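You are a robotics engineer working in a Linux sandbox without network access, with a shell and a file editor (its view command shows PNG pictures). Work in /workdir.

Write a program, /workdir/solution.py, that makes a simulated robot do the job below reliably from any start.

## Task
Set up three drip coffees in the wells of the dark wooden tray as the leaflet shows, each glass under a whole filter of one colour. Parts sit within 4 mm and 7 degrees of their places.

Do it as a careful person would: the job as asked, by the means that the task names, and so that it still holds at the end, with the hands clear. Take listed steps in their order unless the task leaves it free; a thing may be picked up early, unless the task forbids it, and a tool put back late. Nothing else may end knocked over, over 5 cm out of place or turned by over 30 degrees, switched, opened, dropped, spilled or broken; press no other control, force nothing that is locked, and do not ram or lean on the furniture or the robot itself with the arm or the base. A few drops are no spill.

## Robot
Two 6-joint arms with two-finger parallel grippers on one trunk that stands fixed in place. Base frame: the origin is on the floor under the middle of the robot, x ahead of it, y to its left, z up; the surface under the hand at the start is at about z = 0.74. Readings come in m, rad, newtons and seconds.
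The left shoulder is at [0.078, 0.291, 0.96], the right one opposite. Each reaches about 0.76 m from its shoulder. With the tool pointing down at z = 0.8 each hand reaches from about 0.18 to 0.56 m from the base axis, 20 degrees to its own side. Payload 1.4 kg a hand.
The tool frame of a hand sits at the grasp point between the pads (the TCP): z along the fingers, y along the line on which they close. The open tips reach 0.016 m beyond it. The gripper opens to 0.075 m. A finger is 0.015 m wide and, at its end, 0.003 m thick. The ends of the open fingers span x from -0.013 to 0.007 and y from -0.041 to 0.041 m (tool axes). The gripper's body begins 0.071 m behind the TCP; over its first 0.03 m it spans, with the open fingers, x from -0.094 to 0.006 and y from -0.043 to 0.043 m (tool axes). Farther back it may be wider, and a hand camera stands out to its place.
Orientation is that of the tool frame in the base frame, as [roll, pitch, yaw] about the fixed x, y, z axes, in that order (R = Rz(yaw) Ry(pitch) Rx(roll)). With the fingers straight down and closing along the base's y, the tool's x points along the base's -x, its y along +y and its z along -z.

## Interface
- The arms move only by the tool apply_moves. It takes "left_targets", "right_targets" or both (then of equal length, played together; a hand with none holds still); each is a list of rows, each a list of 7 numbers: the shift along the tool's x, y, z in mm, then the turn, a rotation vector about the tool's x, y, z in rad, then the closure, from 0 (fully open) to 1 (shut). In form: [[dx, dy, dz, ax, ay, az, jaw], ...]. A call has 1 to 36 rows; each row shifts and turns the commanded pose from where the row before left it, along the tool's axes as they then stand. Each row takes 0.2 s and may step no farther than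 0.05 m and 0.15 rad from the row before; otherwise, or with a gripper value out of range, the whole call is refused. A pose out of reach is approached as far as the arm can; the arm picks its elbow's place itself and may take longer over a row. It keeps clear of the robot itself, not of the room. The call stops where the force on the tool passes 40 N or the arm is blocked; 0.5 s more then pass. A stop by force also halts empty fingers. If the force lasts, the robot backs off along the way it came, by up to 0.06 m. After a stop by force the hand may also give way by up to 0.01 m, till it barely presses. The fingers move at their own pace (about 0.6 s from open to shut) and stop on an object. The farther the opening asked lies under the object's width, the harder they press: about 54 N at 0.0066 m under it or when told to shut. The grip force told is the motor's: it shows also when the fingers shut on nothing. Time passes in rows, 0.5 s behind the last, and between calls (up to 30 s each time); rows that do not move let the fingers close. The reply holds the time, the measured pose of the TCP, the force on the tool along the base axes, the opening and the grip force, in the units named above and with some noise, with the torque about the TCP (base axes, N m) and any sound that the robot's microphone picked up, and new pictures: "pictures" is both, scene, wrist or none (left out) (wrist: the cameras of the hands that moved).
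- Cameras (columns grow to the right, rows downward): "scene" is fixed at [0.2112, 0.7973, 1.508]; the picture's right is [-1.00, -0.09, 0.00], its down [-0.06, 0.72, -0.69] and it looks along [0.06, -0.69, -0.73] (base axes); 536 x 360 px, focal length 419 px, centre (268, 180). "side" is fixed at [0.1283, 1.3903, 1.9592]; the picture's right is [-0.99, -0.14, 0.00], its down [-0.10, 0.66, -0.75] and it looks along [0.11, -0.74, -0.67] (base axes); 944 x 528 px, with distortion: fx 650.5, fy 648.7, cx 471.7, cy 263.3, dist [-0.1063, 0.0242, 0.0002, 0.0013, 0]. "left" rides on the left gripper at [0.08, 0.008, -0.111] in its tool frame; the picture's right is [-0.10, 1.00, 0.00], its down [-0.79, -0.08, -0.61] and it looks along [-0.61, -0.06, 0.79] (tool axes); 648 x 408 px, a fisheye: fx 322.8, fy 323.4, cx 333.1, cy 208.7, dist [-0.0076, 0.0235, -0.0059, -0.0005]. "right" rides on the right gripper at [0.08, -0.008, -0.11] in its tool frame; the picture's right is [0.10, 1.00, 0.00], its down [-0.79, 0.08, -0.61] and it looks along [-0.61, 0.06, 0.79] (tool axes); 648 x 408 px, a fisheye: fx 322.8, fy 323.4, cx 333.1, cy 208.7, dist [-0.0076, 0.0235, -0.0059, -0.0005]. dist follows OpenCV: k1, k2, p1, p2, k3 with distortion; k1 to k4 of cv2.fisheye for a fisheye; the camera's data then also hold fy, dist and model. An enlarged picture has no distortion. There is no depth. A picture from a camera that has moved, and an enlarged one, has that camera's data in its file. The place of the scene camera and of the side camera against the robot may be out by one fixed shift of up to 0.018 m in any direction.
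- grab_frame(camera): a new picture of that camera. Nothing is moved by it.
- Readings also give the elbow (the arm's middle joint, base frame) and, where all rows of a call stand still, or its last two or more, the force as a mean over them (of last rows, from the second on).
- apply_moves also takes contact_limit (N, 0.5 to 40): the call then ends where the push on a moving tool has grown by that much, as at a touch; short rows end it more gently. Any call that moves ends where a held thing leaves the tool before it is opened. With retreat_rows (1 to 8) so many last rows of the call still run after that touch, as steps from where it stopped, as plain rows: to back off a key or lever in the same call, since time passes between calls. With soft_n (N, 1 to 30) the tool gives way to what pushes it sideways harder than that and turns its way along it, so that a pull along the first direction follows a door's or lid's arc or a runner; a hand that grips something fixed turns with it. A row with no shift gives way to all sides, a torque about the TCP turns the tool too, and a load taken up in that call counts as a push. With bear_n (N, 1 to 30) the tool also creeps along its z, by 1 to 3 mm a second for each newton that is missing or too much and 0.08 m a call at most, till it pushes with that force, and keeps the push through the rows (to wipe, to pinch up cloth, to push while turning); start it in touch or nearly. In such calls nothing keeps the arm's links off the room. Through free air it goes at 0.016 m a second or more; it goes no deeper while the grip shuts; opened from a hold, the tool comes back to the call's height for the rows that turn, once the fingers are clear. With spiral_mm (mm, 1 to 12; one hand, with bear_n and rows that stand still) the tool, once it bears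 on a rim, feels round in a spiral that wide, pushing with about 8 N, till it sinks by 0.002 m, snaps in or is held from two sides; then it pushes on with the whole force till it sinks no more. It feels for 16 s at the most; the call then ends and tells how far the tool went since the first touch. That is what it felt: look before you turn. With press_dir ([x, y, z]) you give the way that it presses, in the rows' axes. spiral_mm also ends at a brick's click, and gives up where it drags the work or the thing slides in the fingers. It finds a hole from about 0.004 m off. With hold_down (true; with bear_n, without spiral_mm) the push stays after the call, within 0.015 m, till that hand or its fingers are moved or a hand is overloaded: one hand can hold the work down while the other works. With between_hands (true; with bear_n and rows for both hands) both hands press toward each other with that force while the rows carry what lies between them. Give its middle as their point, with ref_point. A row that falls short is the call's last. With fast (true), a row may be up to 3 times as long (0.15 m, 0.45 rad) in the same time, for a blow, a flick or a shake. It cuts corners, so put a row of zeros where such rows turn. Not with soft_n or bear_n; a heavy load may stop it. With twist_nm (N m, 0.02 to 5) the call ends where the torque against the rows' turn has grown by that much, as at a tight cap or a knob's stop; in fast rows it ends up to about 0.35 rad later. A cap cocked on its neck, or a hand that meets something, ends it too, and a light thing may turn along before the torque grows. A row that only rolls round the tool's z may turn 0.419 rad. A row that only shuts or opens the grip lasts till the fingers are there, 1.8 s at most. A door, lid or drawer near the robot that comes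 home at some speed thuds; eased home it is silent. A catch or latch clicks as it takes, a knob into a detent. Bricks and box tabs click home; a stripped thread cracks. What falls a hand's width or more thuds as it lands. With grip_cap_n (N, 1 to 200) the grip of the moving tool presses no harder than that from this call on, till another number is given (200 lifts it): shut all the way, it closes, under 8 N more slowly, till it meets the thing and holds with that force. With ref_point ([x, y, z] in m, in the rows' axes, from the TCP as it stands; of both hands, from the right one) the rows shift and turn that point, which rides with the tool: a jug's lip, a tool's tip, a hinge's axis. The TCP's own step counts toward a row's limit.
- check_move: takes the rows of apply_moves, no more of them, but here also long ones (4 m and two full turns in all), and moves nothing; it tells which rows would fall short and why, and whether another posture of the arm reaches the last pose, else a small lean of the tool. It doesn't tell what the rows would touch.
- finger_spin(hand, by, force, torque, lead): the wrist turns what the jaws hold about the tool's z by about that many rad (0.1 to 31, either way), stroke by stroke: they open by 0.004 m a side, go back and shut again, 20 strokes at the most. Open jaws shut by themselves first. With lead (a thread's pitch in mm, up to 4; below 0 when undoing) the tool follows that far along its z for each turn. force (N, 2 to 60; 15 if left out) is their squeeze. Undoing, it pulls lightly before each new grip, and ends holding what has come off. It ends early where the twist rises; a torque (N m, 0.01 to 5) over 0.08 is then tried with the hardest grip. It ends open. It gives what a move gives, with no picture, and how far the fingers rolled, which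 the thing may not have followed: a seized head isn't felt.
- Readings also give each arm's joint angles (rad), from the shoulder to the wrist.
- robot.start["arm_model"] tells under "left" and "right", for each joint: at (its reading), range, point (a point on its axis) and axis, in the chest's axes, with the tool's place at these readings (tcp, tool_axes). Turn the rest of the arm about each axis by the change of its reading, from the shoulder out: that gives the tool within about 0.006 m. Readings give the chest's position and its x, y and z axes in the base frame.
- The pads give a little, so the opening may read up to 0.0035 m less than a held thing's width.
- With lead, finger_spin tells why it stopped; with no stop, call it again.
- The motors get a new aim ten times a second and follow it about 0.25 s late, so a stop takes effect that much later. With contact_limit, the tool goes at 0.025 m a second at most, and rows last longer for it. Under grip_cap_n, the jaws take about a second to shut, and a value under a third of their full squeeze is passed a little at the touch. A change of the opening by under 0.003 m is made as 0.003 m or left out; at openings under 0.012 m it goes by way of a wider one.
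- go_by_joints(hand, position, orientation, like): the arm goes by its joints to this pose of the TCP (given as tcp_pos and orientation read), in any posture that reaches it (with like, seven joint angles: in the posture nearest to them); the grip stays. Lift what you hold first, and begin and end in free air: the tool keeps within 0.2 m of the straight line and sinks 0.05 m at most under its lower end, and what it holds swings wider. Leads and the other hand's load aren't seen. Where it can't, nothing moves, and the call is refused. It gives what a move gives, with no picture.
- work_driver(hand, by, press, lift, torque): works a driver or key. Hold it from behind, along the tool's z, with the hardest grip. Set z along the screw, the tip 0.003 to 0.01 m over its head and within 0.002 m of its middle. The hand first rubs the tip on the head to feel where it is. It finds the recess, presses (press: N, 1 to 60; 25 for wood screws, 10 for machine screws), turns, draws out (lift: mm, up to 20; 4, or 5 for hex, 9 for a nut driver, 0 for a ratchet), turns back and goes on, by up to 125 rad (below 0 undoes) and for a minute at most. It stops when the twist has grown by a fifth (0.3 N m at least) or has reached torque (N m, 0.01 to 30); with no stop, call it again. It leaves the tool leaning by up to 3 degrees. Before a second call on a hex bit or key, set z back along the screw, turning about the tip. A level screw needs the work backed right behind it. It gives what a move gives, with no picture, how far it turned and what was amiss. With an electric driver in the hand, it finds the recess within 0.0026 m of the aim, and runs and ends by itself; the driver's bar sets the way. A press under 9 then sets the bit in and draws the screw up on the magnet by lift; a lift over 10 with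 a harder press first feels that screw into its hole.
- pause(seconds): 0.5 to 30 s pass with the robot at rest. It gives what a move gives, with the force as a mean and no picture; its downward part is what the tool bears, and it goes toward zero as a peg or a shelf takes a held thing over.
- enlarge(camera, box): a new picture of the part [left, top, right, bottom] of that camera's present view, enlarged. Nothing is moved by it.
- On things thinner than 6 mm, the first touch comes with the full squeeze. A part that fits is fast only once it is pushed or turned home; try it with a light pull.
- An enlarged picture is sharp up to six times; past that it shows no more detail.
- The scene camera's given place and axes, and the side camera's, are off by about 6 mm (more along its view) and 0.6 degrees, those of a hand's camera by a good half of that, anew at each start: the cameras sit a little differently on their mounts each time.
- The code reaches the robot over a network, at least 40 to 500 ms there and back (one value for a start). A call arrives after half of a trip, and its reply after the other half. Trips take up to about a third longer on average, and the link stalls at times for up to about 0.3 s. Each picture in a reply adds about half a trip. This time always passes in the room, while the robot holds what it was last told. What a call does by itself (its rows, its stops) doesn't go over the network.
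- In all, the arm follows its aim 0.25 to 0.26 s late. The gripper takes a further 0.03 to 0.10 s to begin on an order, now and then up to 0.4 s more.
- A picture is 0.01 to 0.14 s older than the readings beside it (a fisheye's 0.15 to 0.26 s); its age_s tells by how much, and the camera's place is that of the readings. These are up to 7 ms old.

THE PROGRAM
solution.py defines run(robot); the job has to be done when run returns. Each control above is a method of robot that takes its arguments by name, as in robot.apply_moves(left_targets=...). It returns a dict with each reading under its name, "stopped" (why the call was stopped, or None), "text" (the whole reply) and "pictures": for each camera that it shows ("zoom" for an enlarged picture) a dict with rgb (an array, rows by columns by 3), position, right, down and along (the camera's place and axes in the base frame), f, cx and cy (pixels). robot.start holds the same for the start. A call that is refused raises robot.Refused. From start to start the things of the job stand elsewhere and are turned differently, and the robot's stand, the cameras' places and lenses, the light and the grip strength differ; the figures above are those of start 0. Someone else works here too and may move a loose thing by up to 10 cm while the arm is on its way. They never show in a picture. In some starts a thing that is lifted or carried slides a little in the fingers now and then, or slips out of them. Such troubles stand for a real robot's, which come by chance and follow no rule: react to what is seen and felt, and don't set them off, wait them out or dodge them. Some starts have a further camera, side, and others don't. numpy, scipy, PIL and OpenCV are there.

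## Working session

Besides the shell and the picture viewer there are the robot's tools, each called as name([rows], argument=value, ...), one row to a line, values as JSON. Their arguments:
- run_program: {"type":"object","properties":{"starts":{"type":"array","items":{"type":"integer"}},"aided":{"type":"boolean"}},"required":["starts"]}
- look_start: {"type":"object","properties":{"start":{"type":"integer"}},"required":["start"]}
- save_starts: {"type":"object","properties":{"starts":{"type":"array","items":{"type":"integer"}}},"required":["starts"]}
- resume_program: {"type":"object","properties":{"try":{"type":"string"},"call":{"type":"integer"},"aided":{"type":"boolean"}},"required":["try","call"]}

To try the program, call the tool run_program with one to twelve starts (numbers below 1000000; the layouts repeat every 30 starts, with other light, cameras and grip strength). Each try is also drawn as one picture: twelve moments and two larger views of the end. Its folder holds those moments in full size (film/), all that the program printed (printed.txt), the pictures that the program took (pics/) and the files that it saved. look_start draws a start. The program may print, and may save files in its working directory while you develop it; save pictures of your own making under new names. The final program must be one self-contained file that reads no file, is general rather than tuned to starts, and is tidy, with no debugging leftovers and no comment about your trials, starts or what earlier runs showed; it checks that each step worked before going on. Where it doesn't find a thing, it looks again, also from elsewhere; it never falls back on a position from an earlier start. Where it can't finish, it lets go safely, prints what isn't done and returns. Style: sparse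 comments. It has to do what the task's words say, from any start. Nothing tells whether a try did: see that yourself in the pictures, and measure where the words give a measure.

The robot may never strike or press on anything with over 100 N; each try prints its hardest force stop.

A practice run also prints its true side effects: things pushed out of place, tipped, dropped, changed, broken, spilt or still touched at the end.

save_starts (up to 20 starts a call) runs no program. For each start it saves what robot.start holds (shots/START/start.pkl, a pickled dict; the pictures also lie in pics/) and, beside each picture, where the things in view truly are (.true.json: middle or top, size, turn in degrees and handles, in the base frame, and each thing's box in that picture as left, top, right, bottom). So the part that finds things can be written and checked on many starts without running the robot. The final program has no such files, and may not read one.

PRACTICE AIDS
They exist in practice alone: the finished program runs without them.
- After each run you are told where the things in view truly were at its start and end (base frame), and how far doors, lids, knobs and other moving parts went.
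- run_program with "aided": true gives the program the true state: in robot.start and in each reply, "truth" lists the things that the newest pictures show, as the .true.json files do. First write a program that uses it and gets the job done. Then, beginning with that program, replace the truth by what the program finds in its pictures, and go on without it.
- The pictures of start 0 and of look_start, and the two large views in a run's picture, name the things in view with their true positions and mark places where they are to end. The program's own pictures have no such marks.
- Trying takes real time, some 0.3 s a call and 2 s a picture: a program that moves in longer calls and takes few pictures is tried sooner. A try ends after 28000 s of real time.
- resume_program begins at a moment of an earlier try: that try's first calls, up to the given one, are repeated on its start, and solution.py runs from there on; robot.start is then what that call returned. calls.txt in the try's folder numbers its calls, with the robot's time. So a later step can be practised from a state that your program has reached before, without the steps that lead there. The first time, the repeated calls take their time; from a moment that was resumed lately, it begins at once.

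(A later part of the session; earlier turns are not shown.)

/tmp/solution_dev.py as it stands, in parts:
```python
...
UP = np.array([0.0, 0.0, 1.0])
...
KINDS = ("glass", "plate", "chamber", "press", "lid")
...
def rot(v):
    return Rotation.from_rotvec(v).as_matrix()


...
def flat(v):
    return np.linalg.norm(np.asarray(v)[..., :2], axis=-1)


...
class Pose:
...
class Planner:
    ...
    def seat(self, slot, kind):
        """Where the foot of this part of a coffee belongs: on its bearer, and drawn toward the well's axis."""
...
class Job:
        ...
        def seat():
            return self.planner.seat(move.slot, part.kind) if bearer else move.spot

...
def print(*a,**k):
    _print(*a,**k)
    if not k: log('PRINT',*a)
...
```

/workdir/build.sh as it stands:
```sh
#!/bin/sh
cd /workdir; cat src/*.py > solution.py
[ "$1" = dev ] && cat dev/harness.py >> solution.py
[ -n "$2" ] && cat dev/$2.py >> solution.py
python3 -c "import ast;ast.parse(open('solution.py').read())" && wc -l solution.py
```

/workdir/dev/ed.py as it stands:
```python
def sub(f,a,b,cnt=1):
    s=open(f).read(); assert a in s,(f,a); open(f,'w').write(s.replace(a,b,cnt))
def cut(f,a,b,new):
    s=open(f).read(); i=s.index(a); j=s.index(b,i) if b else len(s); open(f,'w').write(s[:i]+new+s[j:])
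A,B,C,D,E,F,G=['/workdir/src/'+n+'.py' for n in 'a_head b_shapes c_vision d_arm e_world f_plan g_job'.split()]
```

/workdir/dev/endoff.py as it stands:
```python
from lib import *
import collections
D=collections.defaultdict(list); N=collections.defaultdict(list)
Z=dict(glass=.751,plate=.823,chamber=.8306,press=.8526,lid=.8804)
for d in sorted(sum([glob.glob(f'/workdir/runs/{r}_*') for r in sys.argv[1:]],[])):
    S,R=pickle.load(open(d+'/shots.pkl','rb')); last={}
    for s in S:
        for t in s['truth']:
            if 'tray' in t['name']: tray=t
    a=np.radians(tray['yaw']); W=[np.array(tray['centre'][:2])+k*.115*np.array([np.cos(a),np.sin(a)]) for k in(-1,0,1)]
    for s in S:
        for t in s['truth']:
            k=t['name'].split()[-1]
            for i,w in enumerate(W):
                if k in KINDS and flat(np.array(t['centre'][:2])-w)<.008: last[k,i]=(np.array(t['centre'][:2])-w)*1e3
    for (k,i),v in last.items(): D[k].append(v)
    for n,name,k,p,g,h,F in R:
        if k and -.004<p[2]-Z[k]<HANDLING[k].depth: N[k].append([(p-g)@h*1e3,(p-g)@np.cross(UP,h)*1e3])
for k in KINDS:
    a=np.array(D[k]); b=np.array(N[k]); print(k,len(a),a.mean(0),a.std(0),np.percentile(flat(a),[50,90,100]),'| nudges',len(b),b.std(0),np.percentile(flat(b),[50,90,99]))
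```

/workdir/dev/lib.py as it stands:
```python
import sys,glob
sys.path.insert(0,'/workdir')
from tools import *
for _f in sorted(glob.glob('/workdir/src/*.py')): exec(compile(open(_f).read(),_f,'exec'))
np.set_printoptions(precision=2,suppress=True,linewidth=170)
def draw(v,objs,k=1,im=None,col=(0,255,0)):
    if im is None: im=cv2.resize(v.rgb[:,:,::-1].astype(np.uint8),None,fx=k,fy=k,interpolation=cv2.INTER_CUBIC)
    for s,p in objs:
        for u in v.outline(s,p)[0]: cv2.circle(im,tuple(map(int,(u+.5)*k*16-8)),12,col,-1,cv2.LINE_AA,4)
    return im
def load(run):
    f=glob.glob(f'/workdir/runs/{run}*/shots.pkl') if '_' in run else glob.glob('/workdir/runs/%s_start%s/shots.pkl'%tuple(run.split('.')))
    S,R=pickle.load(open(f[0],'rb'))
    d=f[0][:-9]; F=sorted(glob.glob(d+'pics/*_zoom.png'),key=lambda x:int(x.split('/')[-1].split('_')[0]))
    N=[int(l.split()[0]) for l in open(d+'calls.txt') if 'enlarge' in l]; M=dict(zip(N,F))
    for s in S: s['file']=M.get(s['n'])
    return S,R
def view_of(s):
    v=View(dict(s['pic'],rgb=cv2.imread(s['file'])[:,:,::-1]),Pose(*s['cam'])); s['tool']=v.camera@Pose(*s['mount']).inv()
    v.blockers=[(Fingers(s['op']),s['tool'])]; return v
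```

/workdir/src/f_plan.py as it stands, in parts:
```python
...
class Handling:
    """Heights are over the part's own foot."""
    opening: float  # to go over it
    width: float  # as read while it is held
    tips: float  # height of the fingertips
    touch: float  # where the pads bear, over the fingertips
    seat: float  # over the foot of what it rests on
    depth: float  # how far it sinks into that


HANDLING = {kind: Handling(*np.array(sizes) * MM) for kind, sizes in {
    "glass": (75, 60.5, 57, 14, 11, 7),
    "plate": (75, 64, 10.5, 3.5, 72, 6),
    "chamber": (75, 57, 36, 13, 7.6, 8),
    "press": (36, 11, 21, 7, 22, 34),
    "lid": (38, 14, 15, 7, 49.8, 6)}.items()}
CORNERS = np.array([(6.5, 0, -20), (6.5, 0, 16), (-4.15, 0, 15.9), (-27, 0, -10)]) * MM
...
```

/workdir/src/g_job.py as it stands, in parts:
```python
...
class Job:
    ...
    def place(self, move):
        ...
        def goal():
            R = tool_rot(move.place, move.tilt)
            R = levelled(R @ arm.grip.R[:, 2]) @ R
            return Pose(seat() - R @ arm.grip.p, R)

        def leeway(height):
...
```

```bash
cd /workdir/dev && sed -i 's/for n,name,k,p,g,h,F in R:/for n,name,k,p,g,h,F,*_ in R:/' endoff.py && python3 endoff.py 033 034 035 048; cat > endoff2.py <<'E'
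from lib import *
import collections
np.set_printoptions(precision=2,suppress=True,linewidth=200,floatmode='fixed')
D=collections.defaultdict(list)
for d in sorted(sum([glob.glob(f'/workdir/runs/{r}_*') for r in sys.argv[1:]],[])):
    S,R=pickle.load(open(d+'/shots.pkl','rb')); last={}; first={}
    for s in S:
        for t in s['truth']:
            if 'tray' in t['name']: tray=t
    a=np.radians(tray['yaw']); W=[np.array(tray['centre'][:2])+k*.115*np.array([np.cos(a),np.sin(a)]) for k in(-1,0,1)]
    Z=dict(glass=.751,plate=.823,chamber=.8306,press=.8526,lid=.8804)
    H={}
    for n,name,k,p,g,h,F,*_ in R:
        for i,w in enumerate(W):
            if k and flat(p[:2]-w)<.01: H[k,i]=(name,h[:2])
    for s in S:
        for t in s['truth']:
            k=t['name'].split()[-1]
            for i,w in enumerate(W):
                if k in KINDS and flat(np.array(t['centre'][:2])-w)<.008 and abs(t['foot_top_z'][0]-Z[k])<.002 and not (s['load'] and s['load'][0]==k):
                    last[k,i]=(np.array(t['centre'][:2])-w)*1e3; first.setdefault((k,i),last[k,i])
    for (k,i),v in last.items():
        if (k,i) in H:
            name,h=H[k,i]; A=np.array([h,[-h[1],h[0]]])
            D[k,name].append(np.r_[A@first[k,i],A@v])
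for k in KINDS:
  for name in ('left','right'):
    a=np.array(D[k,name]); print(k,name,len(a),'first',a.mean(0)[:2],a.std(0)[:2],'end',a.mean(0)[2:],a.std(0)[2:],'max %.1f'%flat(a[:,2:]).max())
E
python3 endoff2.py 033 034 035 048
```

```text
glass 69 [-0.12 -0.42] [0.82 0.62] [1.   1.62 2.24] | nudges 474 [1.29 0.53] [1.14 2.04 3.  ]
plate 69 [ 0.28 -0.14] [0.81 0.72] [1.   1.61 2.24] | nudges 338 [0.89 0.63] [0.83 1.76 2.67]
chamber 69 [0.42 0.3 ] [0.89 0.89] [1.22 2.   3.16] | nudges 416 [0.96 0.65] [0.81 1.79 2.95]
press 69 [0.45 0.51] [1.06 0.99] [1.4  2.29 3.16] | nudges 1029 [0.83 0.58] [0.8  1.52 2.44]
lid 69 [0.41 0.67] [0.98 1.08] [1.41 2.45 3.16] | nudges 379 [0.89 0.61] [0.82 1.74 2.51]
glass left 63 first [ 0.12 -0.40] [0.76 0.72] end [ 0.17 -0.39] [0.74 0.71] max 2.2
glass right 6 first [-0.51 -0.34] [0.89 0.34] end [-0.51 -0.34] [0.89 0.34] max 1.6
plate left 67 first [ 0.03 -0.72] [0.78 0.86] end [0.31 0.05] [0.81 0.73] max 2.2
plate right 2 first [ 0.82 -0.78] [0.12 0.45] end [ 0.34 -0.64] [0.60 0.32] max 1.0
chamber left 16 first [-0.26 -0.05] [0.95 0.59] end [0.34 0.61] [0.71 0.88] max 2.3
chamber right 53 first [-0.29  0.19] [1.03 0.94] end [ 0.52 -0.02] [0.89 0.91] max 3.2
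press left 34 first [0.31 0.33] [1.03 0.91] end [0.15 0.85] [0.97 1.02] max 3.2
press right 35 first [0.51 0.09] [1.11 0.98] end [0.65 0.07] [1.06 0.92] max 3.2
lid left 8 first [0.48 0.46] [1.09 0.75] end [0.48 0.46] [1.09 0.75] max 3.0
lid right 61 first [0.79 0.29] [1.07 0.98] end [0.79 0.29] [1.07 0.98] max 3.2
```

```bash
cd /workdir/runs/048_start1251 && grep -n -B22 -A14 "do not get down" log.txt | cut -c1-200; grep -c . log.txt; cd ..; grep -h "PRINT Trouble" 03[1345]_*/log.txt 048_*/log.txt | sed 's/.*PRINT//' | sed -E 's/(red|gold|blue|clear) //' | sort | uniq -c | sort -rn
```

```text
611- 793  1095      grip q0.57 [ 5.6  0.0 30.6] lean 0.2 axis [-16.8  -0.1]
612- 793  1095      fit gch q0.79 s0.24 d[-1.2 -0.5  0.3] lean0.5
613- 793  1095      fit gpl q0.65 s0.49 d[-0.2  0.2 -1.1] lean1.8
614- 793  1095      fit rpl q0.74 s0.34 d[ 0.1  1.1 -0.8] lean0.9
615- 793  1095   look 131 r f876 gch gpl rpl
616- 797  1102      fit gch q0.46 s0.50 d[ 0.2 -0.3  0.8] lean0.4
617- 797  1102      fit gpl q0.66 s0.48 d[ 0.4  0.3 -1.5] lean1.9
618- 797  1102      fit rch q0.82 s0.25 d[0.0 0.2 1.1] lean0.9
619- 797  1102      fit rpl q0.73 s0.40 d[-0.8 -0.8  1.3] lean0.9
620- 797  1102      fit wtr q0.74 s0.11 d[-0.5 -0.2  0.8] lean0.7
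621- 797  1102   look 132 r f991 gch gpl rch rpl wtr
622- 797  1102      fit gli q0.52 s1.00 d[ 0.0 -1.1  0.9] lean0.2
623- 797  1102      fit gli q0.52 s1.00 d[-0.0 -1.2  0.9] lean0.2
624- 797  1102  placed gold lid truth (array([416.0, -19.0, 881.0]), 0) true rel [ 0.0 -1.0 50.0] est rel [-0.1 -0.4 49.9]
625- 797  1102 PICK blue lid right tilt 0.4 cost 0.2 slot 2 spot None
626- 801  1112      fit bli q0.83 s1.00 d[-2.2 -1.6 -2.9] lean0.8
627- 801  1112   look 133 r f359 bli
628- 804  1117      fit bli q0.82 s1.00 d[ 0.5 -0.9 -0.7] lean0.6
629- 804  1117   look 134 r f970 bli
630- 807  1120      fit bli q0.83 s1.00 d[ 0.1  0.5 -0.9] lean0.4
631- 807  1120   look 135 r f923 bli
632- 827  1144   lower False 20 off [0.2 0.3 2.9] turn [-0.1 -0.1  0.1] spare 37 F [-0.1  0.2  0.3]
633: 827  1144 PRINT Trouble: the fingers do not get down to the blue lid
634- 827  1144 RECOVER
635- 833  1156      fit bch q0.84 s0.92 d[-0.2  1.2  0.9] lean0.2
636- 833  1156      fit bpl q0.60 s0.47 d[-0.5  0.2 -1.6] lean2.0
637- 833  1156   look 136 r f1521 bch bpl
638- 833  1156      fit bpr q0.59 s0.63 d[ 0.0 -0.1  1.9] lean0.2
639- 833  1156      fit bpr q0.47 s0.93 d[-5.0 -3.0 11.3] lean1.4
640- 836  1160      fit gch None
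641- 836  1160      fit gpl q0.64 s0.43 d[ 0.7  0.8 -0.6] lean2.2
642- 836  1160      fit rpl q0.87 s0.27 d[-1.2 -0.4  1.8] lean0.7
643- 836  1160   look 137 r f1393 gpl rpl
644- 836  1160      fit gli q0.51 s1.00 d[-0.9 -0.9  1.8] lean0.1
645- 836  1160      fit gli q0.50 s1.00 d[-0.9 -0.9  1.9] lean0.1
646- 840  1173      fit rch q0.89 s0.77 d[ 0.4 -0.3  0.0] lean0.4
647- 840  1173      fit rpl q0.91 s0.51 d[-0.3  0.2  0.3] lean0.3
741
      1  Trouble: the right arm stopped: stopped in row 11 (right hand): the held thing left the tool; the commanded pose is now the measuone
      1  Trouble: the plate has left the fingers
      1  Trouble: the left arm stopped: stopped in row 7 (left hand): the held thing left the tool; the commanded pose is now the measuone
      1  Trouble: the fingers do not get down to the lid
      1  Trouble: the chamber has left the fingers
```

```bash
cd /workdir/dev && cat > m_tmp.py <<'E'
from lib import *
np.set_printoptions(precision=1,suppress=True,linewidth=200,floatmode='fixed')
S,R=pickle.load(open('/workdir/runs/048_start1251/shots.pkl','rb'))
for n,name,k,p,g,h,F,*_ in R:
    if 805<n<830: print(n,p*1e3,(p-g)*1e3,F)
E
python3 m_tmp.py; sed -n 647,680p ../runs/048_start1251/log.txt | cut -c1-170
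```

```text
808 [ 583.5 -453.5  788.8] [ 0.8 -0.2  4.5] [ 0.8 -0.2  1.3]
809 [ 582.5 -453.1  784.2] [-0.2  0.2 -0.1] [-6.2  2.0  1.3]
810 [ 581.8 -453.1  780.1] [-0.9  0.2  0.4] [-1.9  0.6  0.8]
811 [ 580.6 -453.0  772.4] [-2.0  0.2 -3.7] [-5.4  2.3  1.7]
812 [ 584.5 -452.9  773.7] [1.8 0.4 1.3] [ 6.7 -2.0  0.0]
813 [ 582.2 -454.5  770.5] [-0.5 -1.3 -3.2] [ 5.5 -1.4  0.3]
814 [ 581.3 -451.7  769.1] [-1.4  1.5 -3.2] [-2.5  0.3 -0.1]
815 [ 580.8 -453.9  770.2] [-1.8 -0.7 -2.1] [-0.3 -0.2 -0.6]
816 [ 584.3 -452.7  774.5] [1.6 0.5 2.3] [-4.2  0.9 -1.5]
817 [ 584.0 -455.0  774.6] [ 1.3 -1.8  0.1] [ 7.3 -2.0 -1.6]
818 [ 580.2 -453.1  771.2] [-2.4  0.1 -3.4] [ 3.9 -0.7 -1.3]
819 [ 580.2 -451.9  770.1] [-2.4  1.3 -2.2] [-6.4  1.4 -0.1]
820 [ 585.7 -453.0  776.7] [3.0 0.2 4.5] [-6.2  1.4  0.0]
821 [ 584.8 -454.8  776.1] [ 2.1 -1.6 -0.6] [ 5.5 -1.3 -1.6]
822 [ 581.4 -451.2  775.9] [-1.2  2.0 -0.2] [12.3 -4.2 -1.6]
823 [ 580.1 -454.0  774.3] [-2.5 -0.8 -1.6] [-0.8  0.8  0.0]
824 [ 582.9 -452.6  776.5] [0.2 0.6 2.3] [-5.7  0.7 -0.5]
825 [ 583.0 -452.7  776.4] [0.3 0.5 3.0] [-3.2  1.5  0.1]
826 [ 582.9 -453.1  776.3] [0.3 0.1 2.9] [-6.8  2.6  1.0]
827 [ 582.9 -452.9  775.1] [0.2 0.3 1.8] [-0.1  0.2  0.3]
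 840  1173      fit rpl q0.91 s0.51 d[-0.3  0.2  0.3] lean0.3
 840  1173   look 138 l f1573 rch rpl
 840  1173      fit rpr q0.65 s0.59 d[-0.3  1.3  0.6] lean0.6
 840  1173      fit rpr q0.50 s0.91 d[-6.4  4.9 10.7] lean1.0
 840  1173 PICK blue lid right tilt 0.5 cost 0.7 slot 2 spot None
 845  1188      fit bli q0.80 s1.00 d[ 3.0  3.5 -3.3] lean0.6
 845  1188   look 139 r f359 bli
 848  1193      fit bli q0.85 s1.00 d[ 0.7 -0.3 -0.9] lean0.7
 848  1193   look 140 r f923 bli
 851  1196      fit bli q0.87 s1.00 d[ 0.2 -0.1 -0.3] lean0.5
 851  1196   look 141 r f894 bli
 859  1206   lower True 8 off [-0.1 -0.1 -0.9] turn [-0.0  0.3  0.0] spare 55 F [ 5.0 -0.5 -0.3]
 863  1212      grip q0.92 [ 8.9 -0.1 29.6] lean 1.4 axis [-27.1   0.4]
 863  1212  picked True open 13.8
 866  1219      grip q0.86 [ 8.9 -0.1 29.5] lean 0.4 axis [-27.0   0.4]
 866  1219      fit bch q0.85 s0.71 d[-0.5  1.9 -0.0] lean0.4
 866  1219      fit bpl q0.68 s0.45 d[ 1.4  0.4 -1.8] lean1.3
 866  1219      fit gli q0.56 s0.56 d[-0.7  0.4  1.3] lean0.6
 866  1219      fit gpl q0.67 s0.37 d[-0.6  0.7  0.0] lean1.9
 866  1219   look 142 r f795 bch bpl gli gpl
 869  1223      grip q0.87 [ 8.9 -0.1 29.5] lean 0.1 axis [-27.1   0.3]
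 869  1223      fit bch q0.85 s0.63 d[ 0.1 -0.2 -0.3] lean0.2
 869  1223      fit bpl q0.68 s0.43 d[ 0.5  0.1 -1.4] lean1.8
 869  1223      fit gli q0.60 s0.49 d[ 0.4 -0.0  0.7] lean0.6
 869  1223      fit gpl q0.66 s0.35 d[-0.4  0.2  0.8] lean2.0
 869  1223   look 143 r f841 bch bpl gli gpl
 879  1232   lower True 10 off [-0.6 -0.6 10.6] turn [-0.2 -0.0  0.3] spare 181 F 0.0
 881  1234      grip q0.89 [ 9.0 -0.1 29.5] lean 0.3 axis [-27.1   0.3]
 881  1234      fit bch q0.84 s0.51 d[-0.3 -0.6 -0.1] lean0.3
 881  1234      fit bpl q0.67 s0.41 d[ 0.6  0.0 -1.0] lean0.4
 881  1234      fit gli q0.63 s0.35 d[ 1.3  1.0 -0.1] lean0.4
 881  1234      fit gpl q0.69 s0.32 d[-1.6 -1.0  2.2] lean2.2
 881  1234   look 144 r f916 bch bpl gli gpl
 889  1240   lower True 8 off [ 0.4 -0.1  0.4] turn [-0.1 -0.2  0.2] spare 181 F 0.0
```

```bash
cd /workdir && cp -r src /tmp/src_047 && cd dev && cat > m_tmp.py <<'E'
from ed import *
sub(F,'''    depth: float  # how far it sinks into that
''','''    depth: float  # how far it sinks into that
    ahead: float  # how much farther from the camera it hangs than it looks
''')
sub(F,'''    "glass": (75, 60.5, 57, 14, 11, 7),
    "plate": (75, 64, 10.5, 3.5, 72, 6),
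    "chamber": (75, 57, 36, 13, 7.6, 8),
    "press": (36, 11, 21, 7, 22, 34),
    "lid": (38, 14, 15, 7, 49.8, 6)}.items()}''','''    "glass": (75, 60.5, 57, 14, 11, 7, 0),
    "plate": (75, 64, 10.5, 3.5, 72, 6, 0),
    "chamber": (75, 57, 36, 13, 7.6, 8, 0),
    "press": (36, 11, 21, 7, 22, 34, 0.75),
    "lid": (38, 14, 15, 7, 49.8, 6, 0.45)}.items()}''')
sub(G,'''            return Pose(seat() - R @ arm.grip.p, R)
''','''            return Pose(seat() - R @ arm.grip.p - handling.ahead * rot(UP * move.place)[:, 0], R)
''')
E
python3 m_tmp.py && cd .. && ./build.sh dev x_push && diff -r src /tmp/src_047
```

```text
1881 solution.py
diff -r src/f_plan.py /tmp/src_047/f_plan.py
14d13
<     ahead: float  # how much farther from the camera it hangs than it looks
18,22c17,21
<     "glass": (75, 60.5, 57, 14, 11, 7, 0),
<     "plate": (75, 64, 10.5, 3.5, 72, 6, 0),
<     "chamber": (75, 57, 36, 13, 7.6, 8, 0),
<     "press": (36, 11, 21, 7, 22, 34, 0.75),
<     "lid": (38, 14, 15, 7, 49.8, 6, 0.45)}.items()}
---
>     "glass": (75, 60.5, 57, 14, 11, 7),
>     "plate": (75, 64, 10.5, 3.5, 72, 6),
>     "chamber": (75, 57, 36, 13, 7.6, 8),
>     "press": (36, 11, 21, 7, 22, 34),
>     "lid": (38, 14, 15, 7, 49.8, 6)}.items()}
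diff -r src/g_job.py /tmp/src_047/g_job.py
301c301
<             return Pose(seat() - R @ arm.grip.p - handling.ahead * rot(UP * move.place)[:, 0], R)
---
>             return Pose(seat() - R @ arm.grip.p, R)
```

run_program(starts=[1260,1261,1262,1263,1264,1265,1266,1267,1268,1269], aided=true)

```text
start 1260: the program ran to its end; ended at 1055 s after 967 calls; force stops 0; side effects: none; picture: runs/049_start1260/film.png
truly, at the start (base frame, m): coffee tray middle [0.412, 0.048, 0.749], turned 95.0 degrees; coffee glass middle [0.273, 0.281, 0.779], turned 164.0 degrees; red filter plate middle [0.349, 0.43, 0.772], turned -89.0 degrees; red filter chamber middle [0.484, -0.232, 0.768], turned -47.0 degrees; red filter press middle [0.203, -0.113, 0.756], turned 118.0 degrees; red filter lid middle [0.318, -0.391, 0.754], turned 46.0 degrees; coffee glass middle [0.622, 0.258, 0.779], turned 136.0 degrees; gold filter plate middle [0.469, 0.432, 0.772], turned -89.0 degrees; gold filter chamber middle [0.294, -0.162, 0.768], turned 87.0 degrees; gold filter press middle [0.235, 0.042, 0.756], turned 26.0 degrees; gold filter lid middle [0.312, -0.272, 0.754], turned -101.0 degrees; coffee glass middle [0.501, 0.32, 0.779], turned -112.0 degrees; blue filter plate middle [0.229, 0.427, 0.772], turned -89.0 degrees; blue filter chamber middle [0.535, -0.045, 0.768], turned 101.0 degrees; blue filter press middle [0.252, 0.171, 0.756], turned 96.0 degrees; blue filter lid middle [0.534, -0.369, 0.754], turned 118.0 degrees
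truly, at the end (base frame, m): coffee tray middle [0.412, 0.048, 0.749], turned 95.0 degrees; coffee glass middle [0.413, 0.048, 0.79], turned 168.0 degrees; red filter plate middle [0.402, 0.163, 0.831], turned -137.0 degrees; red filter chamber middle [0.403, 0.163, 0.859], turned -3.0 degrees; red filter press middle [0.403, 0.163, 0.869], turned 98.0 degrees; red filter lid middle [0.403, 0.164, 0.895], turned 154.0 degrees; coffee glass middle [0.422, -0.068, 0.79], turned 95.0 degrees; gold filter plate middle [0.414, 0.047, 0.831], turned -143.0 degrees; gold filter chamber middle [0.413, 0.048, 0.859], turned 115.0 degrees; gold filter press middle [0.414, 0.048, 0.869], turned -8.0 degrees; gold filter lid middle [0.414, 0.048, 0.895], turned -97.0 degrees; coffee glass middle [0.402, 0.162, 0.79], turned -137.0 degrees; blue filter plate middle [0.422, -0.069, 0.831], turned -115.0 degrees; blue filter chamber middle [0.423, -0.069, 0.859], turned 125.0 degrees; blue filter press middle [0.422, -0.07, 0.869], turned 49.0 degrees; blue filter lid middle [0.422, -0.07, 0.895], turned 148.0 degrees
The three coffees are set up.
VERDICT ok worst 3.4
calls 966 sim 1055.2 real 889

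start 1261: the program ran to its end; ended at 957 s after 954 calls; force stops 0; side effects: none; picture: runs/049_start1261/film.png
truly, at the start (base frame, m): coffee tray middle [0.413, -0.046, 0.749], turned -91.0 degrees; coffee glass middle [0.332, 0.238, 0.779], turned 64.0 degrees; red filter plate middle [0.451, 0.421, 0.772], turned -92.0 degrees; red filter chamber middle [0.582, -0.238, 0.768], turned 79.0 degrees; red filter press middle [0.575, 0.008, 0.756], turned -167.0 degrees; red filter lid middle [0.286, -0.486, 0.754], turned 41.0 degrees; coffee glass middle [0.553, 0.287, 0.779], turned -23.0 degrees; gold filter plate middle [0.571, 0.416, 0.772], turned -92.0 degrees; gold filter chamber middle [0.533, -0.111, 0.768], turned -95.0 degrees; gold filter press middle [0.305, -0.114, 0.756], turned -24.0 degrees; gold filter lid middle [0.409, -0.305, 0.754], turned -71.0 degrees; coffee glass middle [0.585, 0.12, 0.779], turned 141.0 degrees; blue filter plate middle [0.331, 0.426, 0.772], turned -92.0 degrees; blue filter chamber middle [0.533, -0.352, 0.768], turned 79.0 degrees; blue filter press middle [0.282, -0.004, 0.756], turned -176.0 degrees; blue filter lid middle [0.409, -0.425, 0.754], turned -105.0 degrees
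truly, at the end (base frame, m): coffee tray middle [0.413, -0.046, 0.749], turned -91.0 degrees; coffee glass middle [0.416, 0.069, 0.79], turned 44.0 degrees; red filter plate middle [0.417, 0.071, 0.831], turned -143.0 degrees; red filter chamber middle [0.416, 0.071, 0.859], turned 118.0 degrees; red filter press middle [0.416, 0.072, 0.869], turned -148.0 degrees; red filter lid middle [0.415, 0.071, 0.895], turned 149.0 degrees; coffee glass middle [0.414, -0.047, 0.79], turned -66.0 degrees; gold filter plate middle [0.414, -0.046, 0.831], turned -148.0 degrees; gold filter chamber middle [0.414, -0.046, 0.859], turned -46.0 degrees; gold filter press middle [0.414, -0.047, 0.869], turned -37.0 degrees; gold filter lid middle [0.413, -0.046, 0.895], turned -34.0 degrees; coffee glass middle [0.412, -0.161, 0.79], turned 107.0 degrees; blue filter plate middle [0.411, -0.162, 0.831], turned 178.0 degrees; blue filter chamber middle [0.41, -0.163, 0.859], turned 96.0 degrees; blue filter press middle [0.41, -0.163, 0.869], turned 141.0 degrees; blue filter lid middle [0.409, -0.163, 0.895], turned -64.0 degrees
The three coffees are set up.
VERDICT ok worst 3.2
calls 953 sim 956.9 real 840

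start 1262: the program ran to its end; ended at 1062 s after 907 calls; force stops 0; side effects: none; picture: runs/049_start1262/film.png
truly, at the start (base frame, m): coffee tray middle [0.43, -0.05, 0.749], turned -90.0 degrees; coffee glass middle [0.544, 0.249, 0.779], turned -2.0 degrees; red filter plate middle [0.445, 0.382, 0.772], turned -105.0 degrees; red filter chamber middle [0.517, -0.298, 0.768], turned 87.0 degrees; red filter press middle [0.573, -0.09, 0.756], turned 165.0 degrees; red filter lid middle [0.62, -0.389, 0.754], turned 33.0 degrees; coffee glass middle [0.32, 0.208, 0.779], turned 60.0 degrees; gold filter plate middle [0.561, 0.351, 0.772], turned -105.0 degrees; gold filter chamber middle [0.278, -0.043, 0.768], turned -27.0 degrees; gold filter press middle [0.547, -0.197, 0.756], turned -41.0 degrees; gold filter lid middle [0.316, -0.181, 0.754], turned -14.0 degrees; coffee glass middle [0.534, 0.066, 0.779], turned 96.0 degrees; blue filter plate middle [0.329, 0.413, 0.772], turned -105.0 degrees; blue filter chamber middle [0.375, -0.313, 0.768], turned 54.0 degrees; blue filter press middle [0.307, 0.092, 0.756], turned -136.0 degrees; blue filter lid middle [0.443, -0.454, 0.754], turned -112.0 degrees
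truly, at the end (base frame, m): coffee tray middle [0.43, -0.05, 0.749], turned -90.0 degrees; coffee glass middle [0.431, -0.051, 0.79], turned -39.0 degrees; red filter plate middle [0.43, 0.065, 0.831], turned -150.0 degrees; red filter chamber middle [0.43, 0.066, 0.859], turned 131.0 degrees; red filter press middle [0.429, 0.066, 0.869], turned 153.0 degrees; red filter lid middle [0.429, 0.065, 0.895], turned 88.0 degrees; coffee glass middle [0.43, 0.065, 0.79], turned 56.0 degrees; gold filter plate middle [0.43, -0.051, 0.831], turned -154.0 degrees; gold filter chamber middle [0.43, -0.05, 0.859], turned -42.0 degrees; gold filter press middle [0.431, -0.05, 0.869], turned -77.0 degrees; gold filter lid middle [0.43, -0.05, 0.895], turned -51.0 degrees; coffee glass middle [0.43, -0.166, 0.79], turned 70.0 degrees; blue filter plate middle [0.43, -0.165, 0.831], turned 167.0 degrees; blue filter chamber middle [0.43, -0.165, 0.859], turned 76.0 degrees; blue filter press middle [0.43, -0.165, 0.869], turned -174.0 degrees; blue filter lid middle [0.429, -0.165, 0.895], turned -70.0 degrees
The three coffees are set up.
VERDICT ok worst 1.4
calls 906 sim 1061.3 real 879

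start 1263: the program ran to its end; ended at 1239 s after 1151 calls; force stops 0; side effects: none; picture: runs/049_start1263/film.png
truly, at the start (base frame, m): coffee tray middle [0.523, -0.031, 0.749], turned -86.0 degrees; coffee glass middle [0.376, 0.156, 0.779], turned -75.0 degrees; red filter plate middle [0.514, 0.357, 0.772], turned -89.0 degrees; red filter chamber middle [0.544, -0.303, 0.768], turned 176.0 degrees; red filter press middle [0.682, -0.02, 0.756], turned -71.0 degrees; red filter lid middle [0.408, -0.433, 0.754], turned 102.0 degrees; coffee glass middle [0.639, 0.245, 0.779], turned 153.0 degrees; gold filter plate middle [0.634, 0.359, 0.772], turned -89.0 degrees; gold filter chamber middle [0.359, -0.292, 0.768], turned 88.0 degrees; gold filter press middle [0.376, -0.08, 0.756], turned -172.0 degrees; gold filter lid middle [0.793, -0.374, 0.754], turned -131.0 degrees; coffee glass middle [0.381, 0.057, 0.779], turned 68.0 degrees; blue filter plate middle [0.394, 0.355, 0.772], turned -89.0 degrees; blue filter chamber middle [0.505, -0.449, 0.768], turned -80.0 degrees; blue filter press middle [0.684, -0.143, 0.756], turned -118.0 degrees; blue filter lid middle [0.45, -0.295, 0.754], turned -77.0 degrees
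truly, at the end (base frame, m): coffee tray middle [0.523, -0.031, 0.749], turned -86.0 degrees; coffee glass middle [0.516, 0.083, 0.79], turned -76.0 degrees; red filter plate middle [0.514, 0.083, 0.831], turned -121.0 degrees; red filter chamber middle [0.513, 0.083, 0.859], turned -142.0 degrees; red filter press middle [0.513, 0.084, 0.869], turned -23.0 degrees; red filter lid middle [0.512, 0.084, 0.895], turned 164.0 degrees; coffee glass middle [0.522, -0.031, 0.79], turned 123.0 degrees; gold filter plate middle [0.523, -0.031, 0.831], turned -131.0 degrees; gold filter chamber middle [0.524, -0.03, 0.859], turned 116.0 degrees; gold filter press middle [0.524, -0.031, 0.869], turned -178.0 degrees; gold filter lid middle [0.524, -0.03, 0.895], turned -60.0 degrees; coffee glass middle [0.531, -0.146, 0.79], turned 38.0 degrees; blue filter plate middle [0.531, -0.146, 0.831], turned -148.0 degrees; blue filter chamber middle [0.532, -0.145, 0.859], turned -43.0 degrees; blue filter press middle [0.531, -0.145, 0.869], turned -103.0 degrees; blue filter lid middle [0.531, -0.145, 0.895], turned -59.0 degrees
The three coffees are set up.
VERDICT ok worst 3.0
calls 1150 sim 1239.1 real 973

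start 1264: the program ran to its end; ended at 1230 s after 1110 calls; force stops 0; side effects: none; picture: runs/049_start1264/film.png
truly, at the start (base frame, m): coffee tray middle [0.525, -0.032, 0.749], turned -89.0 degrees; coffee glass middle [0.36, 0.237, 0.779], turned -52.0 degrees; red filter plate middle [0.515, 0.344, 0.772], turned -97.0 degrees; red filter chamber middle [0.656, -0.082, 0.768], turned -141.0 degrees; red filter press middle [0.371, -0.091, 0.756], turned -141.0 degrees; red filter lid middle [0.495, -0.446, 0.754], turned 109.0 degrees; coffee glass middle [0.524, 0.232, 0.779], turned -83.0 degrees; gold filter plate middle [0.634, 0.328, 0.772], turned -97.0 degrees; gold filter chamber middle [0.386, -0.405, 0.768], turned -143.0 degrees; gold filter press middle [0.418, -0.252, 0.756], turned -81.0 degrees; gold filter lid middle [0.695, -0.376, 0.754], turned -47.0 degrees; coffee glass middle [0.642, 0.121, 0.779], turned 14.0 degrees; blue filter plate middle [0.396, 0.359, 0.772], turned -97.0 degrees; blue filter chamber middle [0.443, -0.577, 0.768], turned -171.0 degrees; blue filter press middle [0.41, 0.104, 0.756], turned -72.0 degrees; blue filter lid middle [0.512, -0.278, 0.754], turned 138.0 degrees
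truly, at the end (base frame, m): coffee tray middle [0.525, -0.032, 0.749], turned -89.0 degrees; coffee glass middle [0.526, -0.033, 0.79], turned -76.0 degrees; red filter plate middle [0.523, 0.083, 0.831], turned -128.0 degrees; red filter chamber middle [0.521, 0.083, 0.859], turned -147.0 degrees; red filter press middle [0.521, 0.083, 0.869], turned -113.0 degrees; red filter lid middle [0.52, 0.083, 0.895], turned 167.0 degrees; coffee glass middle [0.524, 0.082, 0.79], turned -100.0 degrees; gold filter plate middle [0.526, -0.032, 0.831], turned -136.0 degrees; gold filter chamber middle [0.526, -0.031, 0.859], turned -97.0 degrees; gold filter press middle [0.525, -0.03, 0.869], turned -58.0 degrees; gold filter lid middle [0.526, -0.031, 0.895], turned -10.0 degrees; coffee glass middle [0.529, -0.147, 0.79], turned -35.0 degrees; blue filter plate middle [0.529, -0.147, 0.831], turned -179.0 degrees; blue filter chamber middle [0.528, -0.146, 0.859], turned -127.0 degrees; blue filter press middle [0.527, -0.146, 0.869], turned -103.0 degrees; blue filter lid middle [0.528, -0.145, 0.895], turned 154.0 degrees
The three coffees are set up.
VERDICT ok worst 3.0
calls 1109 sim 1229.7 real 965

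start 1265: the program ran to its end; ended at 1368 s after 1121 calls; force stops 0; side effects: none; picture: runs/049_start1265/film.png
truly, at the start (base frame, m): coffee tray middle [0.541, 0.14, 0.749], turned -89.0 degrees; coffee glass middle [0.412, 0.218, 0.779], turned -132.0 degrees; red filter plate middle [0.533, 0.519, 0.772], turned -93.0 degrees; red filter chamber middle [0.677, 0.094, 0.768], turned -71.0 degrees; red filter press middle [0.427, 0.118, 0.756], turned -59.0 degrees; red filter lid middle [0.465, -0.235, 0.754], turned 65.0 degrees; coffee glass middle [0.535, 0.399, 0.779], turned 143.0 degrees; gold filter plate middle [0.653, 0.513, 0.772], turned -93.0 degrees; gold filter chamber middle [0.393, 0.003, 0.768], turned 5.0 degrees; gold filter press middle [0.436, -0.136, 0.756], turned 66.0 degrees; gold filter lid middle [0.572, -0.283, 0.754], turned 125.0 degrees; coffee glass middle [0.677, 0.412, 0.779], turned 154.0 degrees; blue filter plate middle [0.413, 0.524, 0.772], turned -93.0 degrees; blue filter chamber middle [0.541, -0.12, 0.768], turned -82.0 degrees; blue filter press middle [0.407, 0.396, 0.756], turned -19.0 degrees; blue filter lid middle [0.631, -0.186, 0.754], turned -1.0 degrees
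truly, at the end (base frame, m): coffee tray middle [0.541, 0.14, 0.749], turned -89.0 degrees; coffee glass middle [0.541, 0.14, 0.79], turned -137.0 degrees; red filter plate middle [0.539, 0.255, 0.831], turned -121.0 degrees; red filter chamber middle [0.538, 0.256, 0.859], turned 28.0 degrees; red filter press middle [0.538, 0.256, 0.869], turned -15.0 degrees; red filter lid middle [0.537, 0.256, 0.895], turned 132.0 degrees; coffee glass middle [0.54, 0.255, 0.79], turned 125.0 degrees; gold filter plate middle [0.54, 0.14, 0.831], turned -132.0 degrees; gold filter chamber middle [0.541, 0.141, 0.859], turned 29.0 degrees; gold filter press middle [0.541, 0.141, 0.869], turned 98.0 degrees; gold filter lid middle [0.54, 0.141, 0.895], turned -177.0 degrees; coffee glass middle [0.543, 0.024, 0.79], turned 113.0 degrees; blue filter plate middle [0.543, 0.024, 0.831], turned -155.0 degrees; blue filter chamber middle [0.542, 0.025, 0.859], turned -67.0 degrees; blue filter press middle [0.543, 0.025, 0.869], turned -64.0 degrees; blue filter lid middle [0.542, 0.025, 0.895], turned 23.0 degrees
Trouble: the left arm stopped: stopped in row 5 (left hand): the held thing left the tool; the commanded pose is now the measured one
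Trouble: the red chamber has left the fingers
The three coffees are set up.
VERDICT ok worst 2.2
calls 1120 sim 1367.4 real 988

start 1266: the program ran to its end; ended at 1060 s after 983 calls; force stops 0; side effects: none; picture: runs/049_start1266/film.png
truly, at the start (base frame, m): coffee tray middle [0.484, -0.055, 0.749], turned -91.0 degrees; coffee glass middle [0.599, 0.245, 0.779], turned 167.0 degrees; red filter plate middle [0.529, 0.345, 0.772], turned -81.0 degrees; red filter chamber middle [0.61, -0.085, 0.768], turned -179.0 degrees; red filter press middle [0.298, 0.019, 0.756], turned -55.0 degrees; red filter lid middle [0.615, -0.434, 0.754], turned -150.0 degrees; coffee glass middle [0.379, -0.008, 0.779], turned -3.0 degrees; gold filter plate middle [0.647, 0.363, 0.772], turned -81.0 degrees; gold filter chamber middle [0.351, -0.292, 0.768], turned -27.0 degrees; gold filter press middle [0.342, -0.1, 0.756], turned -44.0 degrees; gold filter lid middle [0.611, -0.322, 0.754], turned -118.0 degrees; coffee glass middle [0.612, 0.091, 0.779], turned 106.0 degrees; blue filter plate middle [0.41, 0.326, 0.772], turned -81.0 degrees; blue filter chamber middle [0.375, -0.395, 0.768], turned -139.0 degrees; blue filter press middle [0.361, 0.107, 0.756], turned -51.0 degrees; blue filter lid middle [0.475, -0.315, 0.754], turned -20.0 degrees
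truly, at the end (base frame, m): coffee tray middle [0.484, -0.055, 0.749], turned -91.0 degrees; coffee glass middle [0.487, 0.058, 0.79], turned 143.0 degrees; red filter plate middle [0.487, 0.059, 0.831], turned -120.0 degrees; red filter chamber middle [0.486, 0.06, 0.859], turned -171.0 degrees; red filter press middle [0.486, 0.061, 0.869], turned -22.0 degrees; red filter lid middle [0.486, 0.059, 0.895], turned -96.0 degrees; coffee glass middle [0.481, -0.17, 0.79], turned -28.0 degrees; gold filter plate middle [0.485, -0.056, 0.831], turned -128.0 degrees; gold filter chamber middle [0.484, -0.056, 0.859], turned 53.0 degrees; gold filter press middle [0.484, -0.055, 0.869], turned -49.0 degrees; gold filter lid middle [0.485, -0.055, 0.895], turned -86.0 degrees; coffee glass middle [0.484, -0.056, 0.79], turned 87.0 degrees; blue filter plate middle [0.481, -0.171, 0.831], turned -139.0 degrees; blue filter chamber middle [0.482, -0.17, 0.859], turned -105.0 degrees; blue filter press middle [0.481, -0.169, 0.869], turned -87.0 degrees; blue filter lid middle [0.481, -0.169, 0.895], turned -1.0 degrees
Trouble: the right arm stopped: stopped in row 4 (right hand): the held thing left the tool; the commanded pose is now the measured one
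The three coffees are set up.
VERDICT ok worst 2.2
calls 982 sim 1060.2 real 874

start 1267: the program ran to its end; ended at 1007 s after 926 calls; force stops 0; side effects: none; picture: runs/049_start1267/film.png
truly, at the start (base frame, m): coffee tray middle [0.426, -0.018, 0.749], turned -90.0 degrees; coffee glass middle [0.556, 0.092, 0.779], turned 148.0 degrees; red filter plate middle [0.406, 0.385, 0.772], turned -92.0 degrees; red filter chamber middle [0.409, -0.272, 0.768], turned -167.0 degrees; red filter press middle [0.559, -0.009, 0.756], turned -55.0 degrees; red filter lid middle [0.294, -0.29, 0.754], turned 55.0 degrees; coffee glass middle [0.304, 0.138, 0.779], turned 119.0 degrees; gold filter plate middle [0.526, 0.381, 0.772], turned -92.0 degrees; gold filter chamber middle [0.401, -0.422, 0.768], turned 170.0 degrees; gold filter press middle [0.296, -0.138, 0.756], turned -95.0 degrees; gold filter lid middle [0.551, -0.305, 0.754], turned -35.0 degrees; coffee glass middle [0.672, 0.289, 0.779], turned -10.0 degrees; blue filter plate middle [0.286, 0.389, 0.772], turned -92.0 degrees; blue filter chamber middle [0.435, -0.521, 0.768], turned -140.0 degrees; blue filter press middle [0.406, 0.215, 0.756], turned -67.0 degrees; blue filter lid middle [0.534, -0.129, 0.754], turned -91.0 degrees
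truly, at the end (base frame, m): coffee tray middle [0.426, -0.018, 0.749], turned -90.0 degrees; coffee glass middle [0.425, -0.019, 0.79], turned 118.0 degrees; red filter plate middle [0.427, 0.097, 0.831], turned -136.0 degrees; red filter chamber middle [0.426, 0.098, 0.859], turned -124.0 degrees; red filter press middle [0.426, 0.098, 0.869], turned -18.0 degrees; red filter lid middle [0.427, 0.098, 0.895], turned 42.0 degrees; coffee glass middle [0.427, 0.097, 0.79], turned 123.0 degrees; gold filter plate middle [0.425, -0.02, 0.831], turned -143.0 degrees; gold filter chamber middle [0.426, -0.019, 0.859], turned -133.0 degrees; gold filter press middle [0.426, -0.019, 0.869], turned -104.0 degrees; gold filter lid middle [0.426, -0.018, 0.895], turned 3.0 degrees; coffee glass middle [0.425, -0.133, 0.79], turned -60.0 degrees; blue filter plate middle [0.425, -0.134, 0.831], turned 161.0 degrees; blue filter chamber middle [0.424, -0.133, 0.859], turned -84.0 degrees; blue filter press middle [0.425, -0.133, 0.869], turned -104.0 degrees; blue filter lid middle [0.425, -0.132, 0.895], turned -143.0 degrees
The three coffees are set up.
VERDICT ok worst 2.2
calls 925 sim 1006.6 real 854

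start 1268: the program ran to its end; ended at 1074 s after 959 calls; force stops 0; side effects: none; picture: runs/049_start1268/film.png
truly, at the start (base frame, m): coffee tray middle [0.389, 0.073, 0.749], turned -84.0 degrees; coffee glass middle [0.514, 0.327, 0.779], turned 110.0 degrees; red filter plate middle [0.401, 0.439, 0.772], turned -88.0 degrees; red filter chamber middle [0.63, -0.421, 0.768], turned 2.0 degrees; red filter press middle [0.538, 0.163, 0.756], turned -165.0 degrees; red filter lid middle [0.338, -0.374, 0.754], turned 24.0 degrees; coffee glass middle [0.489, 0.572, 0.779], turned -109.0 degrees; gold filter plate middle [0.521, 0.444, 0.772], turned -88.0 degrees; gold filter chamber middle [0.37, -0.21, 0.768], turned -26.0 degrees; gold filter press middle [0.573, -0.198, 0.756], turned -64.0 degrees; gold filter lid middle [0.526, -0.417, 0.754], turned -117.0 degrees; coffee glass middle [0.41, 0.334, 0.779], turned 153.0 degrees; blue filter plate middle [0.281, 0.434, 0.772], turned -88.0 degrees; blue filter chamber middle [0.579, 0.004, 0.768], turned -171.0 degrees; blue filter press middle [0.247, 0.201, 0.756], turned 133.0 degrees; blue filter lid middle [0.579, -0.307, 0.754], turned -123.0 degrees
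truly, at the end (base frame, m): coffee tray middle [0.389, 0.073, 0.749], turned -84.0 degrees; coffee glass middle [0.402, -0.041, 0.79], turned 66.0 degrees; red filter plate middle [0.377, 0.187, 0.831], turned -129.0 degrees; red filter chamber middle [0.377, 0.187, 0.859], turned 71.0 degrees; red filter press middle [0.376, 0.187, 0.869], turned -111.0 degrees; red filter lid middle [0.377, 0.187, 0.895], turned 119.0 degrees; coffee glass middle [0.376, 0.186, 0.79], turned -161.0 degrees; gold filter plate middle [0.39, 0.073, 0.831], turned -139.0 degrees; gold filter chamber middle [0.391, 0.073, 0.859], turned 9.0 degrees; gold filter press middle [0.392, 0.073, 0.869], turned -15.0 degrees; gold filter lid middle [0.391, 0.073, 0.895], turned -66.0 degrees; coffee glass middle [0.389, 0.074, 0.79], turned 110.0 degrees; blue filter plate middle [0.401, -0.041, 0.831], turned 171.0 degrees; blue filter chamber middle [0.401, -0.042, 0.859], turned -175.0 degrees; blue filter press middle [0.401, -0.042, 0.869], turned -178.0 degrees; blue filter lid middle [0.402, -0.042, 0.895], turned -85.0 degrees
Trouble: the left arm stopped: stopped in row 5 (left hand): the held thing left the tool; the commanded pose is now the measured one
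Trouble: the clear glass has left the fingers
The three coffees are set up.
VERDICT ok worst 3.0
calls 958 sim 1074.2 real 856

start 1269: the program ran to its end; ended at 1317 s after 968 calls; force stops 0; side effects: dc pot0 is still touched; picture: runs/049_start1269/film.png
truly, at the start (base frame, m): coffee tray middle [0.513, 0.028, 0.749], turned 69.0 degrees; coffee glass middle [0.313, 0.278, 0.779], turned 175.0 degrees; red filter plate middle [0.561, 0.43, 0.772], turned -81.0 degrees; red filter chamber middle [0.411, -0.345, 0.768], turned 120.0 degrees; red filter press middle [0.331, -0.051, 0.756], turned 137.0 degrees; red filter lid middle [0.549, -0.222, 0.754], turned 31.0 degrees; coffee glass middle [0.413, 0.306, 0.779], turned 80.0 degrees; gold filter plate middle [0.679, 0.449, 0.772], turned -81.0 degrees; gold filter chamber middle [0.435, -0.217, 0.768], turned -164.0 degrees; gold filter press middle [0.341, -0.213, 0.756], turned 163.0 degrees; gold filter lid middle [0.48, -0.453, 0.754], turned 30.0 degrees; coffee glass middle [0.576, 0.323, 0.779], turned -25.0 degrees; blue filter plate middle [0.443, 0.411, 0.772], turned -81.0 degrees; blue filter chamber middle [0.692, -0.271, 0.768], turned -46.0 degrees; blue filter press middle [0.332, 0.107, 0.756], turned -76.0 degrees; blue filter lid middle [0.593, -0.491, 0.754], turned -145.0 degrees
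truly, at the end (base frame, m): coffee tray middle [0.513, 0.028, 0.749], turned 69.0 degrees; coffee glass middle [0.472, -0.08, 0.79], turned -177.0 degrees; red filter plate middle [0.554, 0.135, 0.831], turned -114.0 degrees; red filter chamber middle [0.101, 0.077, 0.168], turned -176.0 degrees; red filter press middle [0.331, -0.051, 0.756], turned 137.0 degrees; red filter lid middle [0.549, -0.222, 0.754], turned 31.0 degrees; coffee glass middle [0.555, 0.135, 0.79], turned 60.0 degrees; gold filter plate middle [0.514, 0.029, 0.831], turned -120.0 degrees; gold filter chamber middle [0.513, 0.029, 0.859], turned -140.0 degrees; gold filter press middle [0.512, 0.029, 0.869], turned -167.0 degrees; gold filter lid middle [0.513, 0.03, 0.895], turned 87.0 degrees; coffee glass middle [0.514, 0.028, 0.79], turned -61.0 degrees; blue filter plate middle [0.472, -0.08, 0.831], turned -141.0 degrees; blue filter chamber middle [0.471, -0.08, 0.859], turned -20.0 degrees; blue filter press middle [0.471, -0.081, 0.869], turned -105.0 degrees; blue filter lid middle [0.471, -0.08, 0.895], turned -119.0 degrees
Trouble: the left arm stopped: stopped in row 7 (left hand): the held thing left the tool; the commanded pose is now the measured one
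Trouble: the red chamber has left the fingers
Not in place: red chamber, red press, red lid
VERDICT ['red chamber d457 t0 z0.140', 'red press d291 t0 z0.740', 'red lid d357 t0 z0.740'] worst 457.0
calls 967 sim 1316.6 real 960
```

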